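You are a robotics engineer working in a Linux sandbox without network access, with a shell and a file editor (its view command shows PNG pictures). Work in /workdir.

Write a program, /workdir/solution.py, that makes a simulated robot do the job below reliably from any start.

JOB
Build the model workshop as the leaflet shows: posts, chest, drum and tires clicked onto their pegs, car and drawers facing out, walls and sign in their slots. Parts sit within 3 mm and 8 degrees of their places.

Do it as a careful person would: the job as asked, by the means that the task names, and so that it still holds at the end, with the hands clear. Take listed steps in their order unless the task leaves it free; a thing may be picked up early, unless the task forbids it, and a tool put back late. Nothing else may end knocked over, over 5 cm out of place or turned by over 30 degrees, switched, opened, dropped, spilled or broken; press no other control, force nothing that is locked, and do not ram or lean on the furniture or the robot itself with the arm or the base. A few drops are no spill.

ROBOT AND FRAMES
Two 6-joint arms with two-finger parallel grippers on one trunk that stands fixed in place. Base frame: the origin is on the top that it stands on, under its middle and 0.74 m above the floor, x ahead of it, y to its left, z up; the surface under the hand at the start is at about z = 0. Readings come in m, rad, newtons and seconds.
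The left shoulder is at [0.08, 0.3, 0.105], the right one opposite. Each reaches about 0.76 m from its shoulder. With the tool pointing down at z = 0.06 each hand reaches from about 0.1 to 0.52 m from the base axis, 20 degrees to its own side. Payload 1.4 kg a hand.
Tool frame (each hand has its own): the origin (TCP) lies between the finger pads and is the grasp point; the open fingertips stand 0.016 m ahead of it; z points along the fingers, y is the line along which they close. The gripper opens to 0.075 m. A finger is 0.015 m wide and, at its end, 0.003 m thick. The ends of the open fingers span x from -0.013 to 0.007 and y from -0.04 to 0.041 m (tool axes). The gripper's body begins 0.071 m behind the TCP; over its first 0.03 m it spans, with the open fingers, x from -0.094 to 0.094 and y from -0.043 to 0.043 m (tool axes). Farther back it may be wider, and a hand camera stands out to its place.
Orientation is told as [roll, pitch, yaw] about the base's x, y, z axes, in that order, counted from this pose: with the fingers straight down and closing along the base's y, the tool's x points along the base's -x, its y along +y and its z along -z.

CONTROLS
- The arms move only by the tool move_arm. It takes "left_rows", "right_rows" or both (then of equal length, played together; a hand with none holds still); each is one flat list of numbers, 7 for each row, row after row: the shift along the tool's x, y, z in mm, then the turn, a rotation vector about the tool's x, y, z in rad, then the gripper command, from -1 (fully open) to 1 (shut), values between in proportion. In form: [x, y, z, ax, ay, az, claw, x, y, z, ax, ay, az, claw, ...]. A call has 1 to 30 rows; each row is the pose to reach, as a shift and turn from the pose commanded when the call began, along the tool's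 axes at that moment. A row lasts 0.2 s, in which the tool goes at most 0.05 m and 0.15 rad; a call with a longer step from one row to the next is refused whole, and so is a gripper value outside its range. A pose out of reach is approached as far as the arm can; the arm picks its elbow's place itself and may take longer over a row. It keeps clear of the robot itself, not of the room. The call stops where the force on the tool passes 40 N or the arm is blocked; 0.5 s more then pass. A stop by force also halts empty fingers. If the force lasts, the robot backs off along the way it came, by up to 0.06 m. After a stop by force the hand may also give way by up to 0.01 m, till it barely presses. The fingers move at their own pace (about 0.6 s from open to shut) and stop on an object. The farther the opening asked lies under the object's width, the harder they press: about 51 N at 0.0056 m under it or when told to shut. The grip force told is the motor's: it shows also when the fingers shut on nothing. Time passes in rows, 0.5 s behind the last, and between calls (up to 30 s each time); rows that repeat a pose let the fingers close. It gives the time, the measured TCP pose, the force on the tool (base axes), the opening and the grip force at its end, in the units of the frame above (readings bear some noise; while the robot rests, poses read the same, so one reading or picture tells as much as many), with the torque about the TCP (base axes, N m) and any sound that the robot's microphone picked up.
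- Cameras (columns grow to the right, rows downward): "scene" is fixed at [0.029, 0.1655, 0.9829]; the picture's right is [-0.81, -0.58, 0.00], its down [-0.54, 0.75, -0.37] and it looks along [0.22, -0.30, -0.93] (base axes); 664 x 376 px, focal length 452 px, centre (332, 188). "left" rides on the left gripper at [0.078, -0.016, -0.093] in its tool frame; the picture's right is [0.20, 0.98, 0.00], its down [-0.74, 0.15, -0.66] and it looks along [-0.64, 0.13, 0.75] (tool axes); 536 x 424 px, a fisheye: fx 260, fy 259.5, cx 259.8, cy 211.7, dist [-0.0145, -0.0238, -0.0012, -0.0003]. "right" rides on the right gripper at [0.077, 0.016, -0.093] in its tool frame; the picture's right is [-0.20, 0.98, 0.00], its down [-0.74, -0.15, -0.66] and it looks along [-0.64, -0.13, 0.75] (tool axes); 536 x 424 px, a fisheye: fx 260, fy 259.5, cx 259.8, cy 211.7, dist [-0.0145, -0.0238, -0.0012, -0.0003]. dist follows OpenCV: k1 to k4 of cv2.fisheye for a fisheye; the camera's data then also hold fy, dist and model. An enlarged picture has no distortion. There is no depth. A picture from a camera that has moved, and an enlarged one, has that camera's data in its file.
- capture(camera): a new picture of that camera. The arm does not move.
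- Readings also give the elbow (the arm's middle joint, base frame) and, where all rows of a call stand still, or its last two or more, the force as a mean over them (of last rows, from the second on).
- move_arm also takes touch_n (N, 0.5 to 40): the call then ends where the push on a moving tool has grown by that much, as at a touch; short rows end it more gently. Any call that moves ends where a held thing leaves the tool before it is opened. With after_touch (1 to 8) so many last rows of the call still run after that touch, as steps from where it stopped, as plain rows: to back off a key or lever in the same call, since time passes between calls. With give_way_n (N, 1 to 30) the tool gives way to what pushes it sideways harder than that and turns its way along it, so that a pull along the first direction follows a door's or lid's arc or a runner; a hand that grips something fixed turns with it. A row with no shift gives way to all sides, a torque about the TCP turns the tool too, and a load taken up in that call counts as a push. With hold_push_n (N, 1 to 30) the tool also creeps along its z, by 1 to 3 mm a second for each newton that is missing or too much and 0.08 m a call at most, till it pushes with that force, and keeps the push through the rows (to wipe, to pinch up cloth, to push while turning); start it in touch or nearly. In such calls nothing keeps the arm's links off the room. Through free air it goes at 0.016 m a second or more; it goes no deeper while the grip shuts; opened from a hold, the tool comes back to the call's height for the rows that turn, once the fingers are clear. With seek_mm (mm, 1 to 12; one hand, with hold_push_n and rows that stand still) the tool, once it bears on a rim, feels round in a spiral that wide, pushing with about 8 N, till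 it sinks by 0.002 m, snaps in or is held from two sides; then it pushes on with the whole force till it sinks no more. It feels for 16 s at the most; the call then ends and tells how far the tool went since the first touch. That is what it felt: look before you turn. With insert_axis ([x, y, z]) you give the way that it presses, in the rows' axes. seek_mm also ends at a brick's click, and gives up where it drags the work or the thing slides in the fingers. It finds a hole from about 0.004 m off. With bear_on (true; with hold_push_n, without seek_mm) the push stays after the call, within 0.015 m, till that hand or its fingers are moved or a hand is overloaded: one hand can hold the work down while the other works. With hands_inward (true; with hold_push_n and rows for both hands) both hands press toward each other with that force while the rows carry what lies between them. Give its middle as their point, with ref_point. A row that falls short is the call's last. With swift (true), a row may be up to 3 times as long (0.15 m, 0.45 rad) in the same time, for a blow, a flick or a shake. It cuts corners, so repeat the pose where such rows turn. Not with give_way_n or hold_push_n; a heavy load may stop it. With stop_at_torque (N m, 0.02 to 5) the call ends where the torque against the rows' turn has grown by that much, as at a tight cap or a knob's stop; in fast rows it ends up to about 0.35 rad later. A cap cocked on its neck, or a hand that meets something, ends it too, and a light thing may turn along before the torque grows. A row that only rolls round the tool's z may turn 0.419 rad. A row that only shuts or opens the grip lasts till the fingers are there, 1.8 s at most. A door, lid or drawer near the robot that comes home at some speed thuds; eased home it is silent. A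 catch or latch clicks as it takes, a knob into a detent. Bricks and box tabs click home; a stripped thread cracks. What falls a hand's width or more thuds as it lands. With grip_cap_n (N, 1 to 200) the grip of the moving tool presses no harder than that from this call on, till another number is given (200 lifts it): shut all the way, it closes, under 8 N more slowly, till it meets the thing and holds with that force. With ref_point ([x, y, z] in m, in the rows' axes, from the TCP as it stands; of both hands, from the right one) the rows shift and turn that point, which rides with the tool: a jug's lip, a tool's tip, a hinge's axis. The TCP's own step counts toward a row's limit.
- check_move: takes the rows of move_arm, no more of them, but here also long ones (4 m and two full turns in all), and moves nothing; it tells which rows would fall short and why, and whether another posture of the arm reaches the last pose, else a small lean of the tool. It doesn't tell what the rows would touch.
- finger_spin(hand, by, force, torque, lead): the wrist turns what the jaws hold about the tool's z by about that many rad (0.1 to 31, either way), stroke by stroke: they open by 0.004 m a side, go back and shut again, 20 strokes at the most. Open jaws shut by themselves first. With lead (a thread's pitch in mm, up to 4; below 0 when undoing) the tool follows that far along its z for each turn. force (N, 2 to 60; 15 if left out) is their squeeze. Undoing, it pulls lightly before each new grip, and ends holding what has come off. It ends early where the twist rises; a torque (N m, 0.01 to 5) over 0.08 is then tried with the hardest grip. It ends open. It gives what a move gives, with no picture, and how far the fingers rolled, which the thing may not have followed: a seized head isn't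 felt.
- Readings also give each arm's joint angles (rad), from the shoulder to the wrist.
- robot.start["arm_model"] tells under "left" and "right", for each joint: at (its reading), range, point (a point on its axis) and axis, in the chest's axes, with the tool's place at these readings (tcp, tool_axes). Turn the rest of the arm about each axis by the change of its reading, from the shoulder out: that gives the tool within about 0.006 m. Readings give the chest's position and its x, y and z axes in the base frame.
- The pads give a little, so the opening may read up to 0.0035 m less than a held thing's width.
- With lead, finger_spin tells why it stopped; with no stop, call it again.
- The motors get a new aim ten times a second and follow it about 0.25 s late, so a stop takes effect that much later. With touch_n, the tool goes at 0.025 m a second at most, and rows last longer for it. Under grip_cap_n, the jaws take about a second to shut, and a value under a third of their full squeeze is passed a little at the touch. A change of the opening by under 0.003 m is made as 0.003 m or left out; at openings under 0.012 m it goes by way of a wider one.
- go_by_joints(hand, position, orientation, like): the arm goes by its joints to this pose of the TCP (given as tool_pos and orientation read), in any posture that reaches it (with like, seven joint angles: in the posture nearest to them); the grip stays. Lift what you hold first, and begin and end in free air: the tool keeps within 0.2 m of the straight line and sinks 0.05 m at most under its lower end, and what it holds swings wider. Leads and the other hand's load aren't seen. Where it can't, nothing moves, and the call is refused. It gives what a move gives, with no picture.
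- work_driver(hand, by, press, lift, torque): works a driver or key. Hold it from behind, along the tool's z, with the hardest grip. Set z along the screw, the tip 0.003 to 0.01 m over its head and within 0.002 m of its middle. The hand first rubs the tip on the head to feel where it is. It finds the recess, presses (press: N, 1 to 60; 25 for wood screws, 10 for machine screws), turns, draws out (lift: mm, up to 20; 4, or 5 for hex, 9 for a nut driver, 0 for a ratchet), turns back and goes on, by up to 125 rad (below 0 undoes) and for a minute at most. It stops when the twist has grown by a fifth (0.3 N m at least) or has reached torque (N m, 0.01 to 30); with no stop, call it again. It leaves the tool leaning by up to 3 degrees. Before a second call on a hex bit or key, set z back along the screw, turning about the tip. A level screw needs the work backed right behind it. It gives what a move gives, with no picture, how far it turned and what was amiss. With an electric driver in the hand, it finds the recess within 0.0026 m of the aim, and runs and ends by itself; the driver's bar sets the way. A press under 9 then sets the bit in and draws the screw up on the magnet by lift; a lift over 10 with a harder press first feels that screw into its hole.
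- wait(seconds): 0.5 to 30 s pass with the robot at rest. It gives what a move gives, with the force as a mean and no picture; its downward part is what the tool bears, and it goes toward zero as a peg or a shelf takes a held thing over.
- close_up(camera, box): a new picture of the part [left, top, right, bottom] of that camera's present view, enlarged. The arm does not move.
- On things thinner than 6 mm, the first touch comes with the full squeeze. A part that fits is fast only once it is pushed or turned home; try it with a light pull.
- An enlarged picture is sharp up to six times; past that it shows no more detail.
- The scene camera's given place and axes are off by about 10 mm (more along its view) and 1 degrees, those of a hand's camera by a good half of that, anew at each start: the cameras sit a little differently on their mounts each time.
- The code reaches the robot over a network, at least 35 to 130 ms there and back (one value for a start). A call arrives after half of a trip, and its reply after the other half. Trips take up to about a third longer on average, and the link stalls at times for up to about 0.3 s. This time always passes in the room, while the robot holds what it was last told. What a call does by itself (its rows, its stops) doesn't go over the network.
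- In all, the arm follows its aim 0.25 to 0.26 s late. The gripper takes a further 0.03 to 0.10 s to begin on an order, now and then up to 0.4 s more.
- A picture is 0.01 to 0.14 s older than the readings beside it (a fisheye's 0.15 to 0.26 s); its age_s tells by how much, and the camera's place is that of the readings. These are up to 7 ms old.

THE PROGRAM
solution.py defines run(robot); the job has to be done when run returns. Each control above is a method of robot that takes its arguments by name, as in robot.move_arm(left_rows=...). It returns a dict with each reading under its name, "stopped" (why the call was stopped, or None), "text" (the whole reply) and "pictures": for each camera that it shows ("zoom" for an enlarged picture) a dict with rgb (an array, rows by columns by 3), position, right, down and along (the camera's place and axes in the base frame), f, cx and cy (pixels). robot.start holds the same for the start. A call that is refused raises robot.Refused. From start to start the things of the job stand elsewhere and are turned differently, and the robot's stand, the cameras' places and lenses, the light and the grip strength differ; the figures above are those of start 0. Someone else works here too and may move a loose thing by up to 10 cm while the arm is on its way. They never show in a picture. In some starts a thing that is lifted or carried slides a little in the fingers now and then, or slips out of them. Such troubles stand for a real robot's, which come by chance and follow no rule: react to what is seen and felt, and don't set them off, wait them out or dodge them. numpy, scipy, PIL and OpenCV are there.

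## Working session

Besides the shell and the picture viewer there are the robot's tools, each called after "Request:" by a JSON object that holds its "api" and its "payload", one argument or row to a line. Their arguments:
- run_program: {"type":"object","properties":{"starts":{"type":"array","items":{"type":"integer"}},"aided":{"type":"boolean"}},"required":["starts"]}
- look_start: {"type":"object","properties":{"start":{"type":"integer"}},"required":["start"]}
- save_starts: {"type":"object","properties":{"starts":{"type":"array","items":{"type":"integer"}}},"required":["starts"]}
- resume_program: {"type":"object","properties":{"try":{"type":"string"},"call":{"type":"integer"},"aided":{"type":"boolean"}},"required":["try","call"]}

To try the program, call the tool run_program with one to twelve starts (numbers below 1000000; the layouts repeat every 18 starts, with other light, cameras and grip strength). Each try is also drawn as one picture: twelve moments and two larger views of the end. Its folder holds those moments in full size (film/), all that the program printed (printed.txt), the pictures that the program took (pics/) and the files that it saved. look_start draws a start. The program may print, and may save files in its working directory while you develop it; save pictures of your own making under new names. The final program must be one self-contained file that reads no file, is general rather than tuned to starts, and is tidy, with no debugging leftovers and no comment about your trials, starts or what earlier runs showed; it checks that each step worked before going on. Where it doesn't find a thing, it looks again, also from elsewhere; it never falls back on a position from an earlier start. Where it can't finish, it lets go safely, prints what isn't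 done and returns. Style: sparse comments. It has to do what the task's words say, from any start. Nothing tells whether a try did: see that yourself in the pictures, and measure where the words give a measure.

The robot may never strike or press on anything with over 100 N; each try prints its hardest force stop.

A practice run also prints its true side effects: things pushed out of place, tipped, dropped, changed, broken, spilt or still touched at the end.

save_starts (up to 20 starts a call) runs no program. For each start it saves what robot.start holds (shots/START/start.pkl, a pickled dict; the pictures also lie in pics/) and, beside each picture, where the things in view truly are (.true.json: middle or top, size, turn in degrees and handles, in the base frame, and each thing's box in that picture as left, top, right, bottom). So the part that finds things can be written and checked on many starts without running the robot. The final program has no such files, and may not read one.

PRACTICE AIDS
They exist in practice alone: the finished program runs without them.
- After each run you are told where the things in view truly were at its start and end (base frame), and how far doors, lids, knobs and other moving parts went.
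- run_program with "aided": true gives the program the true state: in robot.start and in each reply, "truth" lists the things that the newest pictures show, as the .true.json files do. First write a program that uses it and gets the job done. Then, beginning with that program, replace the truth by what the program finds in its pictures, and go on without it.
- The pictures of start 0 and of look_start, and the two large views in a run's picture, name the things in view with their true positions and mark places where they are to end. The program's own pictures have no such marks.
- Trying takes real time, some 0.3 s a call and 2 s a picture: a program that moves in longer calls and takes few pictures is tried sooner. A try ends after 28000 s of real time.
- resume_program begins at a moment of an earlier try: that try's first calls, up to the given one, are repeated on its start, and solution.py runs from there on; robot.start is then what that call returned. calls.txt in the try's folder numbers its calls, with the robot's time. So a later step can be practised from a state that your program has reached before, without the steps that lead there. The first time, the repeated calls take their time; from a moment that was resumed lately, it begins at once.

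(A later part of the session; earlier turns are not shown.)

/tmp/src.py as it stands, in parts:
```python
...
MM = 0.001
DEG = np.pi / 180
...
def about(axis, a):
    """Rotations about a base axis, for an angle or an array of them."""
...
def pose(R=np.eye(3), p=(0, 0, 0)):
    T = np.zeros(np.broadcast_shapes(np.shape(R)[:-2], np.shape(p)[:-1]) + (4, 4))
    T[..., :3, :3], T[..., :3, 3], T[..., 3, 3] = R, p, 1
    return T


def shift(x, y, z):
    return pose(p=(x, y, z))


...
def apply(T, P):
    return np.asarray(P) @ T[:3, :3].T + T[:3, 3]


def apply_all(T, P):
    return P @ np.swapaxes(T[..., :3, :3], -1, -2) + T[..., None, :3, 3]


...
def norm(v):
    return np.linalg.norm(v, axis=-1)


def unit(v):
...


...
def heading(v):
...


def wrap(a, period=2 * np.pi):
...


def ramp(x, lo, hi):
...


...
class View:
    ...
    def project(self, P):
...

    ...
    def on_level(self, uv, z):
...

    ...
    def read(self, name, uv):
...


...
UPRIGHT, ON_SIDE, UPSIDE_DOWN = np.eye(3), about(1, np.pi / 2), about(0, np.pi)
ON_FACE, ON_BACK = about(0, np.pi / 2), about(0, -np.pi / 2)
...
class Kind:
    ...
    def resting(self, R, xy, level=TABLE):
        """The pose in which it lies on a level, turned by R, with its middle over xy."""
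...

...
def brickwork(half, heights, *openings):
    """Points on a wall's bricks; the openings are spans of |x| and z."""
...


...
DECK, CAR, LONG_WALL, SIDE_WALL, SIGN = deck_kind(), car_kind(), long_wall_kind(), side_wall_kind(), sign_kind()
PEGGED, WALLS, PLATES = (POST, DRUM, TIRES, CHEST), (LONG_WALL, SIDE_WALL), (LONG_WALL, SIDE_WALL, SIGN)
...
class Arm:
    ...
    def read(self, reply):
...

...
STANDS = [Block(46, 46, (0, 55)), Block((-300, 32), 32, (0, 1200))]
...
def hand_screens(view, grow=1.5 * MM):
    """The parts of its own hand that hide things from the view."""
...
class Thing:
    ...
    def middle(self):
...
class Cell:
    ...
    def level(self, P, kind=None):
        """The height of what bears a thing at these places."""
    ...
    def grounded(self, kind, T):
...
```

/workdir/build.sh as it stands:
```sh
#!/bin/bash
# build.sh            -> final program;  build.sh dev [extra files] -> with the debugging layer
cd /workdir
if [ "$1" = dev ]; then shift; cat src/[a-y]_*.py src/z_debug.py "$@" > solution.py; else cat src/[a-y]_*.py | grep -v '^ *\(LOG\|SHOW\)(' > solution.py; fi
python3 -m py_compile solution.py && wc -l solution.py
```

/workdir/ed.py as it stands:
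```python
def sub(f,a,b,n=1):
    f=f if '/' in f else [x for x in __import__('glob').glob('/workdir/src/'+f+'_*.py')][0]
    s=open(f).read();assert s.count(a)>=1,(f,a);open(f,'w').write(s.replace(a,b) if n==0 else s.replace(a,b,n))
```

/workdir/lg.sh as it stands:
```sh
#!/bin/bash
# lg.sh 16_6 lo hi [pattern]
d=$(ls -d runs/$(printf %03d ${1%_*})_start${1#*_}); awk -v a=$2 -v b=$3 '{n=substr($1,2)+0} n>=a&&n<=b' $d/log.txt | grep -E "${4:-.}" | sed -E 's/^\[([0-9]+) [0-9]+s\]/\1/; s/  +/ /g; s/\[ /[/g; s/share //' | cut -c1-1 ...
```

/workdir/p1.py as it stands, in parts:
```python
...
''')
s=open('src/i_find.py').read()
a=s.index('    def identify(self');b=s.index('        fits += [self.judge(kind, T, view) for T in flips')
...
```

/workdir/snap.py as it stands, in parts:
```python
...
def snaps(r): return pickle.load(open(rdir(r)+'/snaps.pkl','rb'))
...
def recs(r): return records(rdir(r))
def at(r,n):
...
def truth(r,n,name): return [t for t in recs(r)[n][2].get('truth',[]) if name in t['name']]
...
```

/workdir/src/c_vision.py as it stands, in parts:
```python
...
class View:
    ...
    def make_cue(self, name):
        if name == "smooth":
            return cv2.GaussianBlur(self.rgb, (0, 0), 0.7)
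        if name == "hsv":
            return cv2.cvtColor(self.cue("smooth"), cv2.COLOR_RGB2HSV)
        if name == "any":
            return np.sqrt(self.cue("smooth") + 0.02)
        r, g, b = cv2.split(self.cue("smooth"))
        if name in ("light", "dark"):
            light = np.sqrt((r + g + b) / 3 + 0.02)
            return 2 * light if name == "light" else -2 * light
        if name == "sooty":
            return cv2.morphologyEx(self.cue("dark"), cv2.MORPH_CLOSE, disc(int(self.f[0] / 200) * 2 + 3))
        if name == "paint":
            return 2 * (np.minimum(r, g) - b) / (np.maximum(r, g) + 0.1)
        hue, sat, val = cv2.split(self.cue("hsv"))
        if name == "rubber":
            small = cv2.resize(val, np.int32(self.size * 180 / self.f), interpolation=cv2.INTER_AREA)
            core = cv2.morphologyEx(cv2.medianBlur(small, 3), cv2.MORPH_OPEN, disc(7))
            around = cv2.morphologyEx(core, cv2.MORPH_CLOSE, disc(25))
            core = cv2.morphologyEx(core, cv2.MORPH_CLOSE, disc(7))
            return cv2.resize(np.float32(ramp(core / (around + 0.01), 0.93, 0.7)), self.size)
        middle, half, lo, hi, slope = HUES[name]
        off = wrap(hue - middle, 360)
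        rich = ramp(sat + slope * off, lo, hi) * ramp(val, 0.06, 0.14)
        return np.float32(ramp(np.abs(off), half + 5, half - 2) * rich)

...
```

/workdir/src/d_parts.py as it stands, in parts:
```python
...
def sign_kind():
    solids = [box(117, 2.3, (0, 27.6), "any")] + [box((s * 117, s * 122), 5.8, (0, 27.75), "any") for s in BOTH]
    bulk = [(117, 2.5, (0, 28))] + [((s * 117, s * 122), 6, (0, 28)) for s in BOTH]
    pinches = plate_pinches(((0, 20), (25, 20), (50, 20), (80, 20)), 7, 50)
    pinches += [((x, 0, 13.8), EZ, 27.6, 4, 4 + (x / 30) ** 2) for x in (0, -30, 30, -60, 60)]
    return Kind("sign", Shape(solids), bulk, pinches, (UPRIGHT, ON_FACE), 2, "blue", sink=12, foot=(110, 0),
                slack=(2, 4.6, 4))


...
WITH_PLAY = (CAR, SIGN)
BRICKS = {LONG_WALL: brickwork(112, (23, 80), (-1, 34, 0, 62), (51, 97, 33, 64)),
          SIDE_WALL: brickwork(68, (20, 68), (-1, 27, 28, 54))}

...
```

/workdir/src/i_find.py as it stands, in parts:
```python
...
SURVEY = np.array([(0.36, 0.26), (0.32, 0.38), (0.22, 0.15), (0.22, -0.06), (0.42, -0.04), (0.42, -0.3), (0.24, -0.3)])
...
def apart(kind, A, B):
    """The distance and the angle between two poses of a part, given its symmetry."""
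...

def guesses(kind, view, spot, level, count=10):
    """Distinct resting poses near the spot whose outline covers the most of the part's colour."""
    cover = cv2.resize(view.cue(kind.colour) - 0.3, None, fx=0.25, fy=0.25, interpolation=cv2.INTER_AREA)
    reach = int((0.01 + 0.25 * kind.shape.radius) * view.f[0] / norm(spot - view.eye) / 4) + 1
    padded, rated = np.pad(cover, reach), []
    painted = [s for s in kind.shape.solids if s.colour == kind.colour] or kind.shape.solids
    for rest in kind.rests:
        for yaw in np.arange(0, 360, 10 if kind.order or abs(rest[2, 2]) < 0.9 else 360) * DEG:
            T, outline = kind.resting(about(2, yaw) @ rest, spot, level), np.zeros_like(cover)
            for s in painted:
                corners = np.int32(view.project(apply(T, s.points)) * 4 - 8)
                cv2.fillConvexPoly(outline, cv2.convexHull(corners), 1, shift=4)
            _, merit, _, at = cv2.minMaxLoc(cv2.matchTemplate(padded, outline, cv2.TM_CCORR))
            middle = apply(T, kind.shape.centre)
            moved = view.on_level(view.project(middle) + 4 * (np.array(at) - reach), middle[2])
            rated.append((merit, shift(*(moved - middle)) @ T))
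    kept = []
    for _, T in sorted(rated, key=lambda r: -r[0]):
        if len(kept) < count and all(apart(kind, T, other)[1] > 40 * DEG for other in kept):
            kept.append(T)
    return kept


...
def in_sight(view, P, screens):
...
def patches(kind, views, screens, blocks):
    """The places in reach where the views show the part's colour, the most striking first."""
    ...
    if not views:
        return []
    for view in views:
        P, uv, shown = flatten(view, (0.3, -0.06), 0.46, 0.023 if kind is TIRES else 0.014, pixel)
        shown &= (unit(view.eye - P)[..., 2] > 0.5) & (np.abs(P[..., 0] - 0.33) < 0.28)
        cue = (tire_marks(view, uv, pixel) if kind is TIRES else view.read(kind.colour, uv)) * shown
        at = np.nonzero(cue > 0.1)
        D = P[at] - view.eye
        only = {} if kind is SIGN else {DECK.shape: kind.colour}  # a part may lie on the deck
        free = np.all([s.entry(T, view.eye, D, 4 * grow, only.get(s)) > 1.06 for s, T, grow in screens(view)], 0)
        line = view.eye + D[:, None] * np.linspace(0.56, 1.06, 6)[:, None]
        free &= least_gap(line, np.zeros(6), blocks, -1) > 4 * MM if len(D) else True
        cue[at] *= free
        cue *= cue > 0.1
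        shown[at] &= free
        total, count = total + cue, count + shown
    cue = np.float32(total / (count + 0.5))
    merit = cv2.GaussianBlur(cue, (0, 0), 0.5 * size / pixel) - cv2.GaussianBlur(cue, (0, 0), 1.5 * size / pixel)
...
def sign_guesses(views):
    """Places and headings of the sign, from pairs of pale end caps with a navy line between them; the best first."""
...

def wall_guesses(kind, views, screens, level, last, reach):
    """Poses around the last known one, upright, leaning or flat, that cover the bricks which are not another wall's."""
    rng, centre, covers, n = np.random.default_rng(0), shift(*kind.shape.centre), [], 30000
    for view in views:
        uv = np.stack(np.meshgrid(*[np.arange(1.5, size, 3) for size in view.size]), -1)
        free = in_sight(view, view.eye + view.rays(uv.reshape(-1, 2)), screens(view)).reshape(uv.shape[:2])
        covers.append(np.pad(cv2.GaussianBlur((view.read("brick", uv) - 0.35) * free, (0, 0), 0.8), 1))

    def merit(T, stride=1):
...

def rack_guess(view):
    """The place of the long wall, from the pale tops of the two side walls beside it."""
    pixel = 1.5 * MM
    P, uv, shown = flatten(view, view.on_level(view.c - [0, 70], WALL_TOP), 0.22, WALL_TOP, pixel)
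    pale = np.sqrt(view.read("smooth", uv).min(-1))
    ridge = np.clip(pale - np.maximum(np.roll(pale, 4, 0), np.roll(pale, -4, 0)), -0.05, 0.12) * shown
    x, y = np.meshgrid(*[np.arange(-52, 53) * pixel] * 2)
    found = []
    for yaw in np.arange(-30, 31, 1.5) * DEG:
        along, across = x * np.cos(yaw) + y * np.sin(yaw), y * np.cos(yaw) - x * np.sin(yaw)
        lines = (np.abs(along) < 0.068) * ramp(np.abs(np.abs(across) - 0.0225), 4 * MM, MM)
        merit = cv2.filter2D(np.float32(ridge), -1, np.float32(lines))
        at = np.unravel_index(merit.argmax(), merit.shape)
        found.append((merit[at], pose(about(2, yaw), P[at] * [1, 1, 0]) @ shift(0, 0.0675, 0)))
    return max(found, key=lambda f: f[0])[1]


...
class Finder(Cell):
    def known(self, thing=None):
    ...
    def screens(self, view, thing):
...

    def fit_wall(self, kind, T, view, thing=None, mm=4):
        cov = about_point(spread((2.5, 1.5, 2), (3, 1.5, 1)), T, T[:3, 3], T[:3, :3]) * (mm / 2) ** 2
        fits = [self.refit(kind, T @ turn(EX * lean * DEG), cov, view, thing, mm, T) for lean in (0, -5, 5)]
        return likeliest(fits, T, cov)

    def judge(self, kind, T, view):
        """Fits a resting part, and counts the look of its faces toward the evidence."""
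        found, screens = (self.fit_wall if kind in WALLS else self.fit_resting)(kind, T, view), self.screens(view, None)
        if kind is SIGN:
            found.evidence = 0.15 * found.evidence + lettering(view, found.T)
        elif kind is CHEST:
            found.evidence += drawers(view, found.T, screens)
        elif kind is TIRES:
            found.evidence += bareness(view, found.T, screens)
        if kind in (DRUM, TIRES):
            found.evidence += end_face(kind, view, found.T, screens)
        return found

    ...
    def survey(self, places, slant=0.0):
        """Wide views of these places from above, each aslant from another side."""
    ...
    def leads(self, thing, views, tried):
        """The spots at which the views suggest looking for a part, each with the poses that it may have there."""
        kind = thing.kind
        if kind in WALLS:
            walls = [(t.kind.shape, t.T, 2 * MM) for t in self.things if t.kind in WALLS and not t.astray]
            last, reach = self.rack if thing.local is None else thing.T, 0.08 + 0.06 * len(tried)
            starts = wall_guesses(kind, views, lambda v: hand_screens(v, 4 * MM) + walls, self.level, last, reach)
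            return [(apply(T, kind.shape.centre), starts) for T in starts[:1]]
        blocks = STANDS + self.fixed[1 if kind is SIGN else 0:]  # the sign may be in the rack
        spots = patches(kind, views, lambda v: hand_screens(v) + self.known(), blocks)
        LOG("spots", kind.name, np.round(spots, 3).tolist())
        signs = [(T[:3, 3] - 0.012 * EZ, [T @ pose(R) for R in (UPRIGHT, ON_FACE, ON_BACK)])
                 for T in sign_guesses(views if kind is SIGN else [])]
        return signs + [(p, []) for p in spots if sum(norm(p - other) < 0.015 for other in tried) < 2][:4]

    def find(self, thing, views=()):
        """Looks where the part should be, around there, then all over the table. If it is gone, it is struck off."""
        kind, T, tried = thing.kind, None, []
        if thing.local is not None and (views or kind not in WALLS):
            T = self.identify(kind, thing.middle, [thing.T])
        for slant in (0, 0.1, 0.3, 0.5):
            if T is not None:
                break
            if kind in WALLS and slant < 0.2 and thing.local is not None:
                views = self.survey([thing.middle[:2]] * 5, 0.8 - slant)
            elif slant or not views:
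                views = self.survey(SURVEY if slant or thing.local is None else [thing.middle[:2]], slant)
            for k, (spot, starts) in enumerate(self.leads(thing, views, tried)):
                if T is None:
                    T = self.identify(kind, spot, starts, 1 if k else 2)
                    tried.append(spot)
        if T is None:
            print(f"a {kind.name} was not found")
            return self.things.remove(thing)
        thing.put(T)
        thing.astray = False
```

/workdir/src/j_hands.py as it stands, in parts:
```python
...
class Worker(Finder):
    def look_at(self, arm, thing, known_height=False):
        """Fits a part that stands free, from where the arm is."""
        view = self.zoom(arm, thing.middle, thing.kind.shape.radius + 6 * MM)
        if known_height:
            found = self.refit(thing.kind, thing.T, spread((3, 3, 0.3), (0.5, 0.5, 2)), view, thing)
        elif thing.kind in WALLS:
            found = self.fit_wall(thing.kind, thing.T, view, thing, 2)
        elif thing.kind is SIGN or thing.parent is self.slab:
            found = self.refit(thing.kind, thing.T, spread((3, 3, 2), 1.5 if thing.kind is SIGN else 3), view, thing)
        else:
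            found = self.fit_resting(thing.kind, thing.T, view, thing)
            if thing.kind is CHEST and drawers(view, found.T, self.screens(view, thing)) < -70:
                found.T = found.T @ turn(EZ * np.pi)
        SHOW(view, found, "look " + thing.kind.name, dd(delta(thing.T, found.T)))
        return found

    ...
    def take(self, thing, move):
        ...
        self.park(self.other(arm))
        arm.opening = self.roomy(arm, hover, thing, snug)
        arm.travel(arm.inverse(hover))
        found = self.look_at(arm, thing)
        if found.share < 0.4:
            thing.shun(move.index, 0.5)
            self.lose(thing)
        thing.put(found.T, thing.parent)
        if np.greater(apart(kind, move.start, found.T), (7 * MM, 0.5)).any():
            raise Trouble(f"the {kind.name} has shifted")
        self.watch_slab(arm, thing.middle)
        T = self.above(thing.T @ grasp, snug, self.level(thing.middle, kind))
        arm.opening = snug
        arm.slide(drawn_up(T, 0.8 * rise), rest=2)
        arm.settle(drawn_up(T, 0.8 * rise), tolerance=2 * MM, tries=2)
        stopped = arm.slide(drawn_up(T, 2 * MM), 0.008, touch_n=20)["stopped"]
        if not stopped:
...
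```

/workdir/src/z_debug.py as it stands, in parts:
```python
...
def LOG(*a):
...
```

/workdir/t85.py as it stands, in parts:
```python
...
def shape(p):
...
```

```bash
cd /workdir && cat > e7.py <<'E'
from ed import sub
import re
sub('c','''        if name == "rubber":
''','''        if name == "navy":
            blueness = (b - np.maximum(r, g)) / (b + 0.1)
            mat = np.percentile(np.r_[0, blueness[(np.abs(val - 0.25) < 0.17) & (sat < 0.4)]], 82)
            return np.float32(ramp(blueness - mat, 0.03, 0.12) * ramp(val, 0.05, 0.1))
        if name == "rubber":
''')
s=open('src/i_find.py').read()
a=s.index('def wall_guesses');b=s.index('def rack_guess')
s=s[:a]+'''def plate_guesses(kind, views, screens, level, last, reach):
    """Poses of a wall or the sign, upright, leaning or flat, that cover the most of its paint around the last place."""
    rng, centre, n = np.random.default_rng(0), shift(*kind.shape.centre), 30000
    (cue, paint, rim), covers, rays = PAINT[kind], [], []
    for view in views:
        grid = np.stack(np.meshgrid(*[np.arange(1, size, 2) for size in view.size]), -1)
        uv = grid.reshape(-1, 2)
        ground = view.on_level(uv, 0.03)
        free = in_sight(view, view.eye + view.rays(uv), screens(view))
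        seen = view.read(cue, grid).ravel() * free
        covers.append(np.pad(cv2.GaussianBlur((seen - 0.3 * free).reshape(grid.shape[:2]), (0, 0), 1.1), 1))
        weight = seen ** 2 * np.exp(-(norm(ground - last) / reach) ** 2) + 1e-9
        rays.append(np.c_[weight, np.tile(view.eye, (len(uv), 1)), ground])

    def merit(T, stride=1):
        P, total = apply_all(T, paint[::stride]), np.zeros(len(T))
        for view, cover in zip(views, covers):
            u, v = np.clip(np.int32(view.project(P) / 2 + 1), 0, np.array(cover.shape[::-1]) - 1).T
            sight = ((view.eye - P.mean(1))[:, None] @ T[:, :3, :3])[:, 0]
            total += cover[v, u].mean(0) * (np.abs(sight) @ [0, 1, rim]) * 0.06 / norm(sight) ** 3
        return total

    rays = np.vstack(rays)
    eye, ground = np.split(rng.choice(rays[:, 1:], n, p=rays[:, 0] / rays[:, 0].sum()), 2, 1)
    propped = ramp(rng.random(n), 0.6, 1)
    R = about(2, rng.uniform(0, 6.3, n)) @ about(1, rng.normal(0, 0.4 * propped)) @ about(0, rng.uniform(-1.7, 1.7, n))
    T = kind.resting(R, ground, level(ground) + rng.uniform(-0.01, 0.1 * propped))
    mark = apply_all(T, paint)[np.arange(n), rng.integers(len(paint), size=n)]
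    T = pose(p=eye + (ground - eye) * ((mark - eye) / (ground - eye + 1e-9))[:, 2:] - mark) @ T
    T = T[np.argsort(-merit(T, 2))[:60]]
    for step in np.geomspace(0.8, 0.1, 16):
        d = rng.normal(size=(6, len(T), 24)) * step * (np.arange(24) > 0)
        R = about(0, 0.3 * d[0]) @ about(1, 0.05 * d[1]) @ about(2, 0.08 * d[2])
        tried = T[:, None] @ centre @ pose(R, np.moveaxis(d[3:], 0, -1) * [0.02, 0.01, 0.01]) @ inv(centre)
        T = tried[np.arange(len(T)), merit(tried.reshape(-1, 4, 4)).reshape(len(T), -1).argmax(1)]
    merits, kept = merit(T), []
    LOG("paint", np.sort(merits)[::-10])
    for k in np.argsort(-merits):
        distinct = all(apart(kind, T[k], other)[0] > 8 * MM for other in kept)
        if distinct and merits[k] > max(0.7 * merits.max(), 0.03):
            kept.append(T[k])
    return kept[:4]


'''+s[b:]
s=s.replace('starts = wall_guesses(kind, views, lambda v: hand_screens(v, 4 * MM) + walls, self.level, last, reach)','starts = plate_guesses(kind, views, lambda v: hand_screens(v, 4 * MM) + walls, self.level, last[:3, 3], 2 * reach)')
open('src/i_find.py','w').write(s)
sub('d','''BRICKS = {LONG_WALL: brickwork(112, (23, 80), (-1, 34, 0, 62), (51, 97, 33, 64)),
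          SIDE_WALL: brickwork(68, (20, 68), (-1, 27, 28, 54))}''','''# Each plate's colour, points that have it, and the size of its top edge, if that has it too, as a share of its face.
PAINT = {LONG_WALL: ("brick", brickwork(112, (23, 80), (-1, 34, 0, 62), (51, 97, 33, 64)), 0),
         SIDE_WALL: ("brick", brickwork(68, (20, 68), (-1, 27, 28, 54)), 0),
         SIGN: ("navy", brickwork(119, (0, 30), (-1, 88, 6, 20)), 0.25)}''')
sub('d','2, "blue", sink=12','2, "navy", sink=12')
E
./py e7.py; ./build.sh dev; head -8 dev.py
cat > t94.py <<'E'
from snap import *
def test(r,lo,hi,reach,kind=SIGN,name='sign'):
    ns=[k for k in snaps(r) if lo<=k<=hi and recs(r)[k][0]=='capture'][-7:]
    V=[at(r,n)[1] for n in ns];job=at(r,min(k for k in snaps(r) if k>=hi))[0]
    tr=[t for k in ns for t in truth(r,k,name)]
    if not tr: return
    walls=[(t.kind.shape,t.T,2*MM) for t in job.things if t.kind in WALLS+((DECK,) if kind is SIGN else ()) and not t.astray]
    th=[t for t in job.things if t.kind is kind and t.astray] or [t for t in job.things if t.kind is kind]
    t0=time.time();M=[];dev.LOG=lambda *a:M.append(a[1]);L=plate_guesses(kind,V,lambda v:hand_screens(v,4*MM)+walls,job.level,th[0].middle,reach)
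    print(r,len(ns),'truth',tr[0]['centre'],tr[0]['yaw'],tr[0]['tilt'],M[0][:3].round(2),round(time.time()-t0,1),end=' ')
    for T in L[:2]:
        t=min(tr,key=lambda t:norm(apply(T,kind.shape.centre)-t['centre']))
        print('|',((apply(T,kind.shape.centre)-t['centre'])*1000).round().astype(int),round(wrap(heading(T[:,0])/DEG-t['yaw'],180)),round(np.arcsin(T[2,1])/DEG),round(np.arcsin(T[2,0])/DEG),end=' ')
    print();recs.cache_clear();snaps.cache_clear()
if __name__=='__main__':
  for r in ['28_%d'%k for k in (72,73,74,76,78,81)]+['27_63','27_66','27_67','20_48','20_49','19_31']:
    first=min(k for k in snaps(r) if k>30 and recs(r)[k][0]=='close_up' and snaps(r)[k]['rack'] is not None)
    test(r,first-19,first,0.35)
  test('28_76',699,714,0.2);test('28_76',726,741,0.2);test('28_76',747,761,0.2)
E
./py t94.py
```

```text
2747 solution.py
import glob,pickle,time,sys
_src=''.join(open(f).read() for f in sorted(glob.glob('/workdir/src/[a-y]_*.py')))
open('/tmp/src.py','w').write(_src);exec(compile(_src,'/tmp/src.py','exec'))
np.set_printoptions(precision=3,suppress=True,linewidth=170,legacy='1.25')
from mont import mont
def load(d,img=True):
    L={p['name']:p for p in pickle.load(open(d+'/log.pkl','rb'))}
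    if img:
28_72 7 truth [0.387, 0.133, 0.021] -6.0 0 [0.65 0.36 0.29] 2.5 | [ -38 -386  152] -12 -12 58 | [ -30 -391   53] -16 28 -41 
28_73 7 truth [0.328, 0.161, 0.021] -4.0 0 [0.58 0.27 0.22] 2.5 | [-123 -292  215] 44 -1 -46 
28_74 7 truth [0.331, 0.226, 0.021] 7.0 0 [0.29 0.28 0.2 ] 2.4 | [0 2 1] 0 8 0 | [ 153 -383    7] 8 -63 12 
28_76 7 truth [0.403, 0.183, 0.021] -3.0 0 [0.42 0.36 0.34] 2.5 | [ -77 -389  126] 0 41 40 | [ -99 -335   62] 34 45 44 
28_78 7 truth [0.341, 0.267, 0.021] 1.0 0 [1.8  0.33 0.32] 2.5 | [-172 -350  236] -5 24 41 
28_81 7 truth [0.334, 0.369, 0.016] -3.0 0 [0.33 0.23 0.23] 2.4 | [  24 -520   41] 13 48 -30 | [  28 -519   31] 12 56 22 
27_63 7 truth [0.334, 0.369, 0.016] -3.0 0 [0.4  0.34 0.32] 2.4 | [  21 -518   53] 16 -44 38 | [  21 -525   45] 10 42 -35 
27_66 7 truth [0.47, 0.121, 0.016] -86.0 0 [0.32 0.25 0.24] 2.4 | [ -19 -299   53] -89 45 34 | [ -17 -279   29] -74 61 -23 
27_67 7 truth [0.235, 0.097, 0.016] 90.0 0 [0.49 0.39 0.36] 2.4 | [ 139 -326   76] -87 30 -48 | [  61 -333   49] -80 30 -38 
20_48 7 truth [0.47, 0.121, 0.016] -86.0 0 [0.29 0.29 0.28] 2.3 | [ 0  1 -4] 0 -8 0 | [-8 -1  9] -1 -74 1 
20_49 7 truth [0.235, 0.097, 0.016] 90.0 0 [0.47 0.41 0.38] 2.5 | [ 158 -302   31] -74 60 25 | [  93 -266   87] 21 37 -52 
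19_31 7 truth [0.235, 0.097, 0.016] 90.0 0 [0.3  0.28 0.25] 2.5 | [ 140 -278   69] -34 -36 54 | [ 1 -2 -1] 0 4 2 
28_76 7 truth [0.414, 0.182, 0.021] -3.0 0 [0.19 0.19 0.19] 2.7 | [-1  3 -3] 0 -5 1 | [1 4 8] -1 23 7 
28_76 7 truth [0.414, 0.182, 0.021] -3.0 0 [0.19 0.19 0.19] 2.7 | [-7  3  1] 0 -8 -2 | [2 3 0] -1 -8 0 
28_76 7 truth [0.414, 0.182, 0.021] -3.0 0 [0.14 0.12 0.11] 2.7 | [-123  126  153] -30 35 34 | [ 6  6 -5] -1 17 -2 
```

```bash
cd /workdir && cat > e7.py <<'E'
from ed import sub
sub('i','(np.abs(sight) @ [0, 1, rim]) * 0.06 / norm(sight) ** 3','(np.abs(unit(sight)) @ [0, 1, rim]) / np.maximum(4 * norm(sight), 1) ** 2')
E
./py e7.py; sed -i 's/if t.kind in WALLS+((DECK,) if kind is SIGN else ()) and not t.astray/if (t.kind in WALLS or kind is SIGN and t.kind in (DECK,CAR)) and not t.astray/' t94.py
for r in 18_11 18_13 18_16 18_23 27_65; do ./lg.sh $r 600 1500 "sign" | grep -E "TROUBLE|spots|identified" | head -8; done;  grep -l "bricks" runs/02*/log.txt | while read f; do echo $f $(grep "bricks" $f | sed -E 's/^\[([0-9]+).*/\1/' | tr '\n' ' ') $(grep -o "the [a-z]* wall slipped" $f|cut -c5-9); done
```

```text
830 spots sign [[0.235, 0.11, 0.014], [0.437, 0.132, 0.014]]
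833 identified sign 62 [0.335 0.122 0.021] [0.006 -0.016 1. ] [0.996 0.094 0.006]
777 TROUBLE the grip on the sign is amiss
782 spots sign []
799 spots sign [[0.251, 0.151, 0.014], [0.249, 0.078, 0.014]]
801 identified sign 45 [0.243 -0.018 0.017] [0.018 0.01 1. ] [0.009 1. 0.018]
810 TROUBLE the grip on the sign is amiss
814 identified sign 56 [0.232 0.025 0.016] [-0.024 0.039 0.999] [0.012 1. -0.024]
824 TROUBLE the grip on the sign is amiss
827 identified sign 53 [0.243 0.071 0.016] [0.051 0.035 0.998] [-0.032 0.998 0.051]
675 TROUBLE the grip on the sign is amiss
680 spots sign []
697 spots sign [[0.493, 0.178, 0.014]]
700 identified sign 92 [0.39 0.183 0.02 ] [-0.003 -0.01 1. ] [-0.999 0.05 -0.003]
785 TROUBLE the sign is not where it was
789 spots sign []
806 spots sign [[0.258, 0.136, 0.014], [0.461, 0.156, 0.014]]
830 spots sign [[0.461, 0.156, 0.014], [0.258, 0.128, 0.014]]
833 identified sign 67 [0.359 0.144 0.02 ] [-0.009 0.025 1. ] [0.994 0.106 -0.009]
1083 TROUBLE the hand does not get down to the sign
1093 TROUBLE the hand does not get down to the sign
1102 TROUBLE the hand does not get down to the sign
1112 TROUBLE the hand does not get down to the sign
1122 TROUBLE the hand does not get down to the sign
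1131 TROUBLE the hand does not get down to the sign
1141 TROUBLE the hand does not get down to the sign
1152 TROUBLE the hand does not get down to the sign
runs/024_start53/log.txt 14 25 44 65
runs/025_start53/log.txt 14 35
runs/026_start6/log.txt 13
runs/027_start60/log.txt 585 side
runs/027_start61/log.txt 564 side
runs/027_start62/log.txt 495 long
runs/027_start63/log.txt 521 630 644 long side
runs/027_start64/log.txt 921 side
runs/027_start65/log.txt 568 985 long
runs/027_start66/log.txt 610 631 long
runs/027_start67/log.txt 530 long
runs/027_start68/log.txt 520 759 978 long
runs/027_start69/log.txt 657 side
runs/027_start70/log.txt 484 495 510 526 1047 1063 1080 1096 long
runs/027_start71/log.txt 541 long
runs/028_start83/log.txt 629 645 side
```

```bash
cd /workdir && cat > e7.py <<'E'
from ed import sub
s=open('src/i_find.py').read()
a=s.index('        kind = thing.kind\n        if kind in WALLS:\n            walls');b=s.index('    def find(self')
s=s[:a]+'''        kind = thing.kind
        if kind not in PLATES:
            spots = patches(kind, views, lambda v: hand_screens(v) + self.known(), STANDS + self.fixed)
            LOG("spots", kind.name, np.round(spots, 3).tolist())
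            return [(p, []) for p in spots if sum(norm(p - other) < 0.015 for other in tried) < 2][:4]
        alike = [(t.kind.shape, t.T, 2 * MM) for t in self.things if t.kind in (DECK, CAR, *WALLS) and not t.astray]
        last, reach = self.rack[:3, 3] if thing.local is None else thing.middle, 0.16 + 0.1 * len(tried)
        starts = plate_guesses(kind, views, lambda v: hand_screens(v, 4 * MM) + alike, self.level, last, reach)
        groups = [starts]
        if kind is SIGN:
            groups = [[self.grounded(kind, T @ pose(R)) for R in (UPRIGHT, ON_FACE)] for T in sign_guesses(views)]
            groups += [starts + [self.grounded(kind, T) for T in starts]]
        return [(apply(starts[0], kind.shape.centre), starts) for starts in groups if starts]

'''+s[b:]
open('src/i_find.py','w').write(s)
sub('i','''            if kind in WALLS and slant < 0.2 and thing.local is not None:
                views = self.survey([thing.middle[:2]] * 5, 0.8 - slant)
            elif slant or not views:
                views = self.survey(SURVEY if slant or thing.local is None else [thing.middle[:2]], slant)
''','''            if slant or not views:
                views = self.look_around(thing, slant)
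''')
sub('i','''    def find(self, thing''','''    def look_around(self, thing, slant):
        if thing.local is None or slant > (0.2 if thing.kind in PLATES else 0):
            return self.survey(SURVEY, slant)
        if thing.kind in PLATES:
            return self.survey([thing.middle[:2]] * 5, 0.8 - slant)
        return self.survey([thing.middle[:2]])

    def find(self, thing''')
sub('i','''        only = {} if kind is SIGN else {DECK.shape: kind.colour}  # a part may lie on the deck
''','''        only = {DECK.shape: kind.colour}  # a part may lie on the deck
''')
sub('i','''        """Fits a resting part, and counts the look of its faces toward the evidence."""
        found, screens = (self.fit_wall if kind in WALLS else self.fit_resting)(kind, T, view), self.screens(view, None)
''','''        """Fits a resting or leaning part, and counts the look of its faces toward the evidence."""
        leaning = kind in WALLS or kind is SIGN and differ(kind, T, self.grounded(kind, T), 5, 4)
        found, screens = (self.fit_leaning if leaning else self.fit_resting)(kind, T, view), self.screens(view, None)
''')
sub('i','def fit_wall(','def fit_leaning(')
sub('j','self.fit_wall(','self.fit_leaning(')
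sub('i','''def guesses(kind''','''def differ(kind, A, B, mm, deg):
    return np.greater(apart(kind, A, B), (mm * MM, deg * DEG)).any()


def guesses(kind''')
sub('j','np.greater(apart(kind, move.start, found.T), (7 * MM, 0.5)).any()','differ(kind, move.start, found.T, 7, 29)')
sub('d','(UPRIGHT, ON_FACE), 2, "navy", sink=12, foot=(110, 0),\n                slack','(UPRIGHT, ON_FACE, UPSIDE_DOWN), 2, "navy", sink=12,\n                foot=(110, 0), slack')
E
./py e7.py; ./build.sh dev
cat > t94.py <<'E'
from snap import *
def test(r,n,kind,name,count=5):
    ns=[k for k in snaps(r) if k<=n and recs(r)[k][0]=='capture'][-count:]
    V=[at(r,k)[1] for k in ns];job=at(r,ns[-1])[0]
    tr=[t for k in ns for t in truth(r,k,name)]
    th=[t for t in job.things if t.kind is kind and t.astray] or [t for t in job.things if t.kind is kind]
    if not tr or not th: return
    th[0].astray=True
    t0=time.time();M=[];dev.LOG=lambda *a:M.append(a[1]);L=job.leads(th[0],V,[])
    print(r,n,name[:5],np.round(M[0][:3],2),round(time.time()-t0,1),len(L),end=' ')
    for T in (L[-1][1][:2] if L else []):
        t=min(tr,key=lambda t:norm(apply(T,kind.shape.centre)-t['centre']))
        print('|',t['tilt'],((apply(T,kind.shape.centre)-t['centre'])*1000).round().astype(int),round(wrap(heading(T[:,0])/DEG-t['yaw'],180)),round(np.arcsin(T[2,1])/DEG),round(np.arcsin(T[2,0])/DEG),end=' ')
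    print();recs.cache_clear();snaps.cache_clear()
if __name__=='__main__':
  for r,n,k in (('27_60',585,1),('27_61',564,1),('27_62',495,0),('27_63',521,0),('27_63',630,1),('27_64',921,1),('27_65',568,0),('27_66',610,0),('27_67',530,0),('27_68',520,0),('27_69',657,1),('27_70',484,0),('27_71',541,0),('28_83',629,1)):
    test(r,n,*[(LONG_WALL,'long brick'),(SIDE_WALL,'notched')][k])
    if len(sys.argv)>1: test(r,n,SIGN,'sign')
  if len(sys.argv)>1:
    for n in (714,741,761): test('28_76',n,SIGN,'sign',7)
E
./py t94.py 1; mv src src_new; cp -r bak/src_029a src; ./py t94.py; rm -r src; mv src_new src
```

```text
2758 solution.py
27_60 585 notch [0.1  0.1  0.09] 1.6 1 | 100 [-156  442    9] 87 41 4 | 100 [-153  414   21] -78 -1 7 
27_60 585 sign [0.96 0.95 0.95] 2.3 2 | 0 [0 3 1] 0 4 0 | 0 [0 3 0] 0 0 0 
27_61 564 notch [0.82 0.78 0.75] 1.6 1 | 90 [1 2 4] -3 -74 -15 | 90 [16  3  4] 1 73 -17 
27_61 564 sign [0.15 0.14 0.13] 2.4 3 | 4 [  67 -131   -3] 85 45 -7 | 4 [  76 -129   -6] -90 -46 10 
27_62 495 long  [0.42 0.09 0.07] 2.0 1 | 68 [1 4 4] 0 73 -1 
27_62 495 sign [0.09 0.09 0.09] 2.4 3 | 0 [ -1  -2 -11] 1 10 3 | 0 [  1 -10 -16] -1 2 2 
27_63 521 long  [0.88 0.87 0.86] 1.9 1 | 0 [2 1 0] -1 0 1 | 0 [ 1 -8  1] 0 -19 0 
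27_63 521 sign [0.05 0.04 0.03] 2.3 3 | 0 [-252  114  137] -9 -50 -17 | 0 [ 259 -214    4] -17 -76 -13 
27_63 630 notch [0.67 0.66 0.64] 1.6 1 | 90 [2 3 0] -2 84 -1 | 90 [16  5  1] 1 -86 2 
27_63 630 sign [0.59 0.58 0.57] 2.2 3 | 0 [-2  3  1] 0 6 0 | 0 [-2  3  0] 0 0 0 
27_64 921 notch [0.53 0.53 0.5 ] 1.6 1 | 90 [1 1 0] 0 -87 -2 | 90 [  2 -15   0] 2 86 -3 
27_64 921 sign [0.81 0.8  0.79] 2.3 3 | 0 [3 0 0] 0 3 -1 | 0 [3 0 0] 0 0 0 
27_65 568 long  [0.72 0.67 0.34] 2.0 1 | 91 [-1 -3  3] -1 81 -7 | 91 [-3 -3 11] -4 -80 0 
27_65 568 sign [0.43 0.38 0.37] 2.4 3 | 0 [ 2 -1  1] 0 -4 0 | 0 [  9 -61   5] -36 -8 3 
27_66 610 long  [0.1  0.09 0.09] 2.0 1 | 6 [5 0 2] 1 0 -1 | 6 [ 4  2 -7] 0 -1 -4 
27_66 610 sign [0.05 0.02 0.02] 2.3 3 | 0 [ 98  66 103] 49 -33 37 | 0 [107  61 117] 32 -36 31 
27_67 530 long  [1.03 0.88 0.73] 2.1 1 | 94 [ 0 -2  2] 0 -85 5 | 94 [ 0 -4 -7] 2 -86 -1 
27_67 530 sign [0.41 0.4  0.39] 2.4 2 | 0 [-2 -2 -7] 1 7 1 | 0 [ 2 -8 -2] -2 -5 3 
27_68 520 long  [1.2  1.18 1.17] 2.0 1 | 82 [-2  0  3] 0 82 5 | 82 [ 0 -3 -4] 0 -72 0 
27_68 520 sign [0.41 0.4  0.4 ] 2.4 3 | 0 [ 2  1 -1] 0 -15 0 | 0 [2 1 0] 0 0 0 
27_69 657 notch [0.77 0.75 0.72] 1.6 1 | 90 [-1  2  1] -1 86 3 | 90 [ -8 -13   2] -1 87 -3 
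27_69 657 sign [0.45 0.44 0.44] 2.3 3 | 0 [-1  2 -1] 0 10 0 | 0 [-1  2  0] 0 0 0 
27_70 484 long  [0.21 0.04 0.03] 2.0 1 | 70 [-1  4  2] 0 -73 -2 
27_70 484 sign [0.55 0.5  0.46] 2.5 3 | 0 [ -39 -115   17] -88 -15 0 | 0 [ -28 -114    9] -83 -16 -3 
27_71 541 long  [0.08 0.06 0.04] 2.0 1 | 54 [-80 -84 -17] 27 -23 6 | 54 [-89 -81 -11] 24 23 -3 
27_71 541 sign [0.18 0.17 0.16] 2.2 2 | 4 [-2  0  5] 1 10 -3 | 4 [ 7  0 -3] 1 -7 -1 
28_83 629 notch [0.31 0.26 0.12] 1.5 1 | 90 [2 0 2] 2 86 -3 | 90 [-1 15  0] 1 -86 -4 
28_83 629 sign [0.48 0.47 0.46] 2.3 3 | 0 [ 5 -1 -3] 0 -2 0 | 0 [  4  -4 -11] -1 -17 -5 
28_76 714 sign [0.2  0.2  0.19] 3.2 2 | 0 [-2  3 -4] 1 -7 0 | 0 [3 3 3] 0 -21 -3 
28_76 741 sign [0.2  0.2  0.19] 3.3 1 | 0 [-5  3  1] -1 -10 0 | 0 [3 3 0] 0 13 0 
28_76 761 sign [0.12 0.12 0.12] 3.2 2 | 0 [ 8  6 -6] 0 19 -1 | 0 [  3   0 -12] 1 -80 0 
27_60 585 notch [0.07 0.01 0.  ] 1.1 1 | 100 [-158  435   13] 83 -5 -1 
27_61 564 notch [0.63 0.56 0.26] 1.1 1 | 90 [16  2  3] -1 74 -15 | 90 [1 4 2] 0 -74 -12 
27_62 495 long  [0.24 0.05 0.02] 1.5 1 | 68 [2 3 5] 0 74 -1 | 68 [2 4 1] -1 67 0 
27_63 521 long  [0.93 0.92 0.91] 1.5 1 | 0 [1 1 1] 0 0 0 | 0 [-1 -5  3] 0 11 2 
27_63 630 notch [0.34 0.09 0.07] 1.1 1 | 90 [14  9  4] -23 -74 -16 
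27_64 921 notch [0.42 0.11 0.01] 1.3 1 | 90 [-2  0  2] 6 88 1 | 90 [  5 -15  -2] 2 -85 2 
27_65 568 long  [ 0.48 -0.   -0.  ] 1.6 1 | 91 [-2 -1  1] 2 -83 7 | 91 [-3 -2 -1] -1 -79 5 
27_66 610 long  [0.1  0.09 0.  ] 1.5 1 | 6 [2 0 4] 0 -1 0 | 6 [ 6  0 -4] 2 0 -1 
27_67 530 long  [1.19 0.53 0.53] 1.6 1 | 94 [ 0 -3 -5] 0 -86 1 | 94 [  1  -7 -18] 1 -70 0 
27_68 520 long  [0.96 0.94 0.93] 1.5 1 | 82 [-2  0  3] 1 -84 -4 | 82 [-2 -1 -1] 3 -78 -2 
27_69 657 notch [0.63 0.2  0.15] 1.2 1 | 90 [0 2 0] -1 85 5 | 90 [ -4 -11   4] 8 -86 -1 
27_70 484 long  [ 0.03  0.01 -0.  ] 1.5 0 
27_71 541 long  [0.05 0.04 0.03] 1.5 1 | 54 [-22  -3 -13] -9 -57 10 | 54 [ 10  -6 -21] -7 -52 10 
28_83 629 notch [ 0.09  0.   -0.  ] 1.2 1 | 90 [-153  149    6] 15 12 -11 | 90 [-159  148   11] 5 -15 -1 
```

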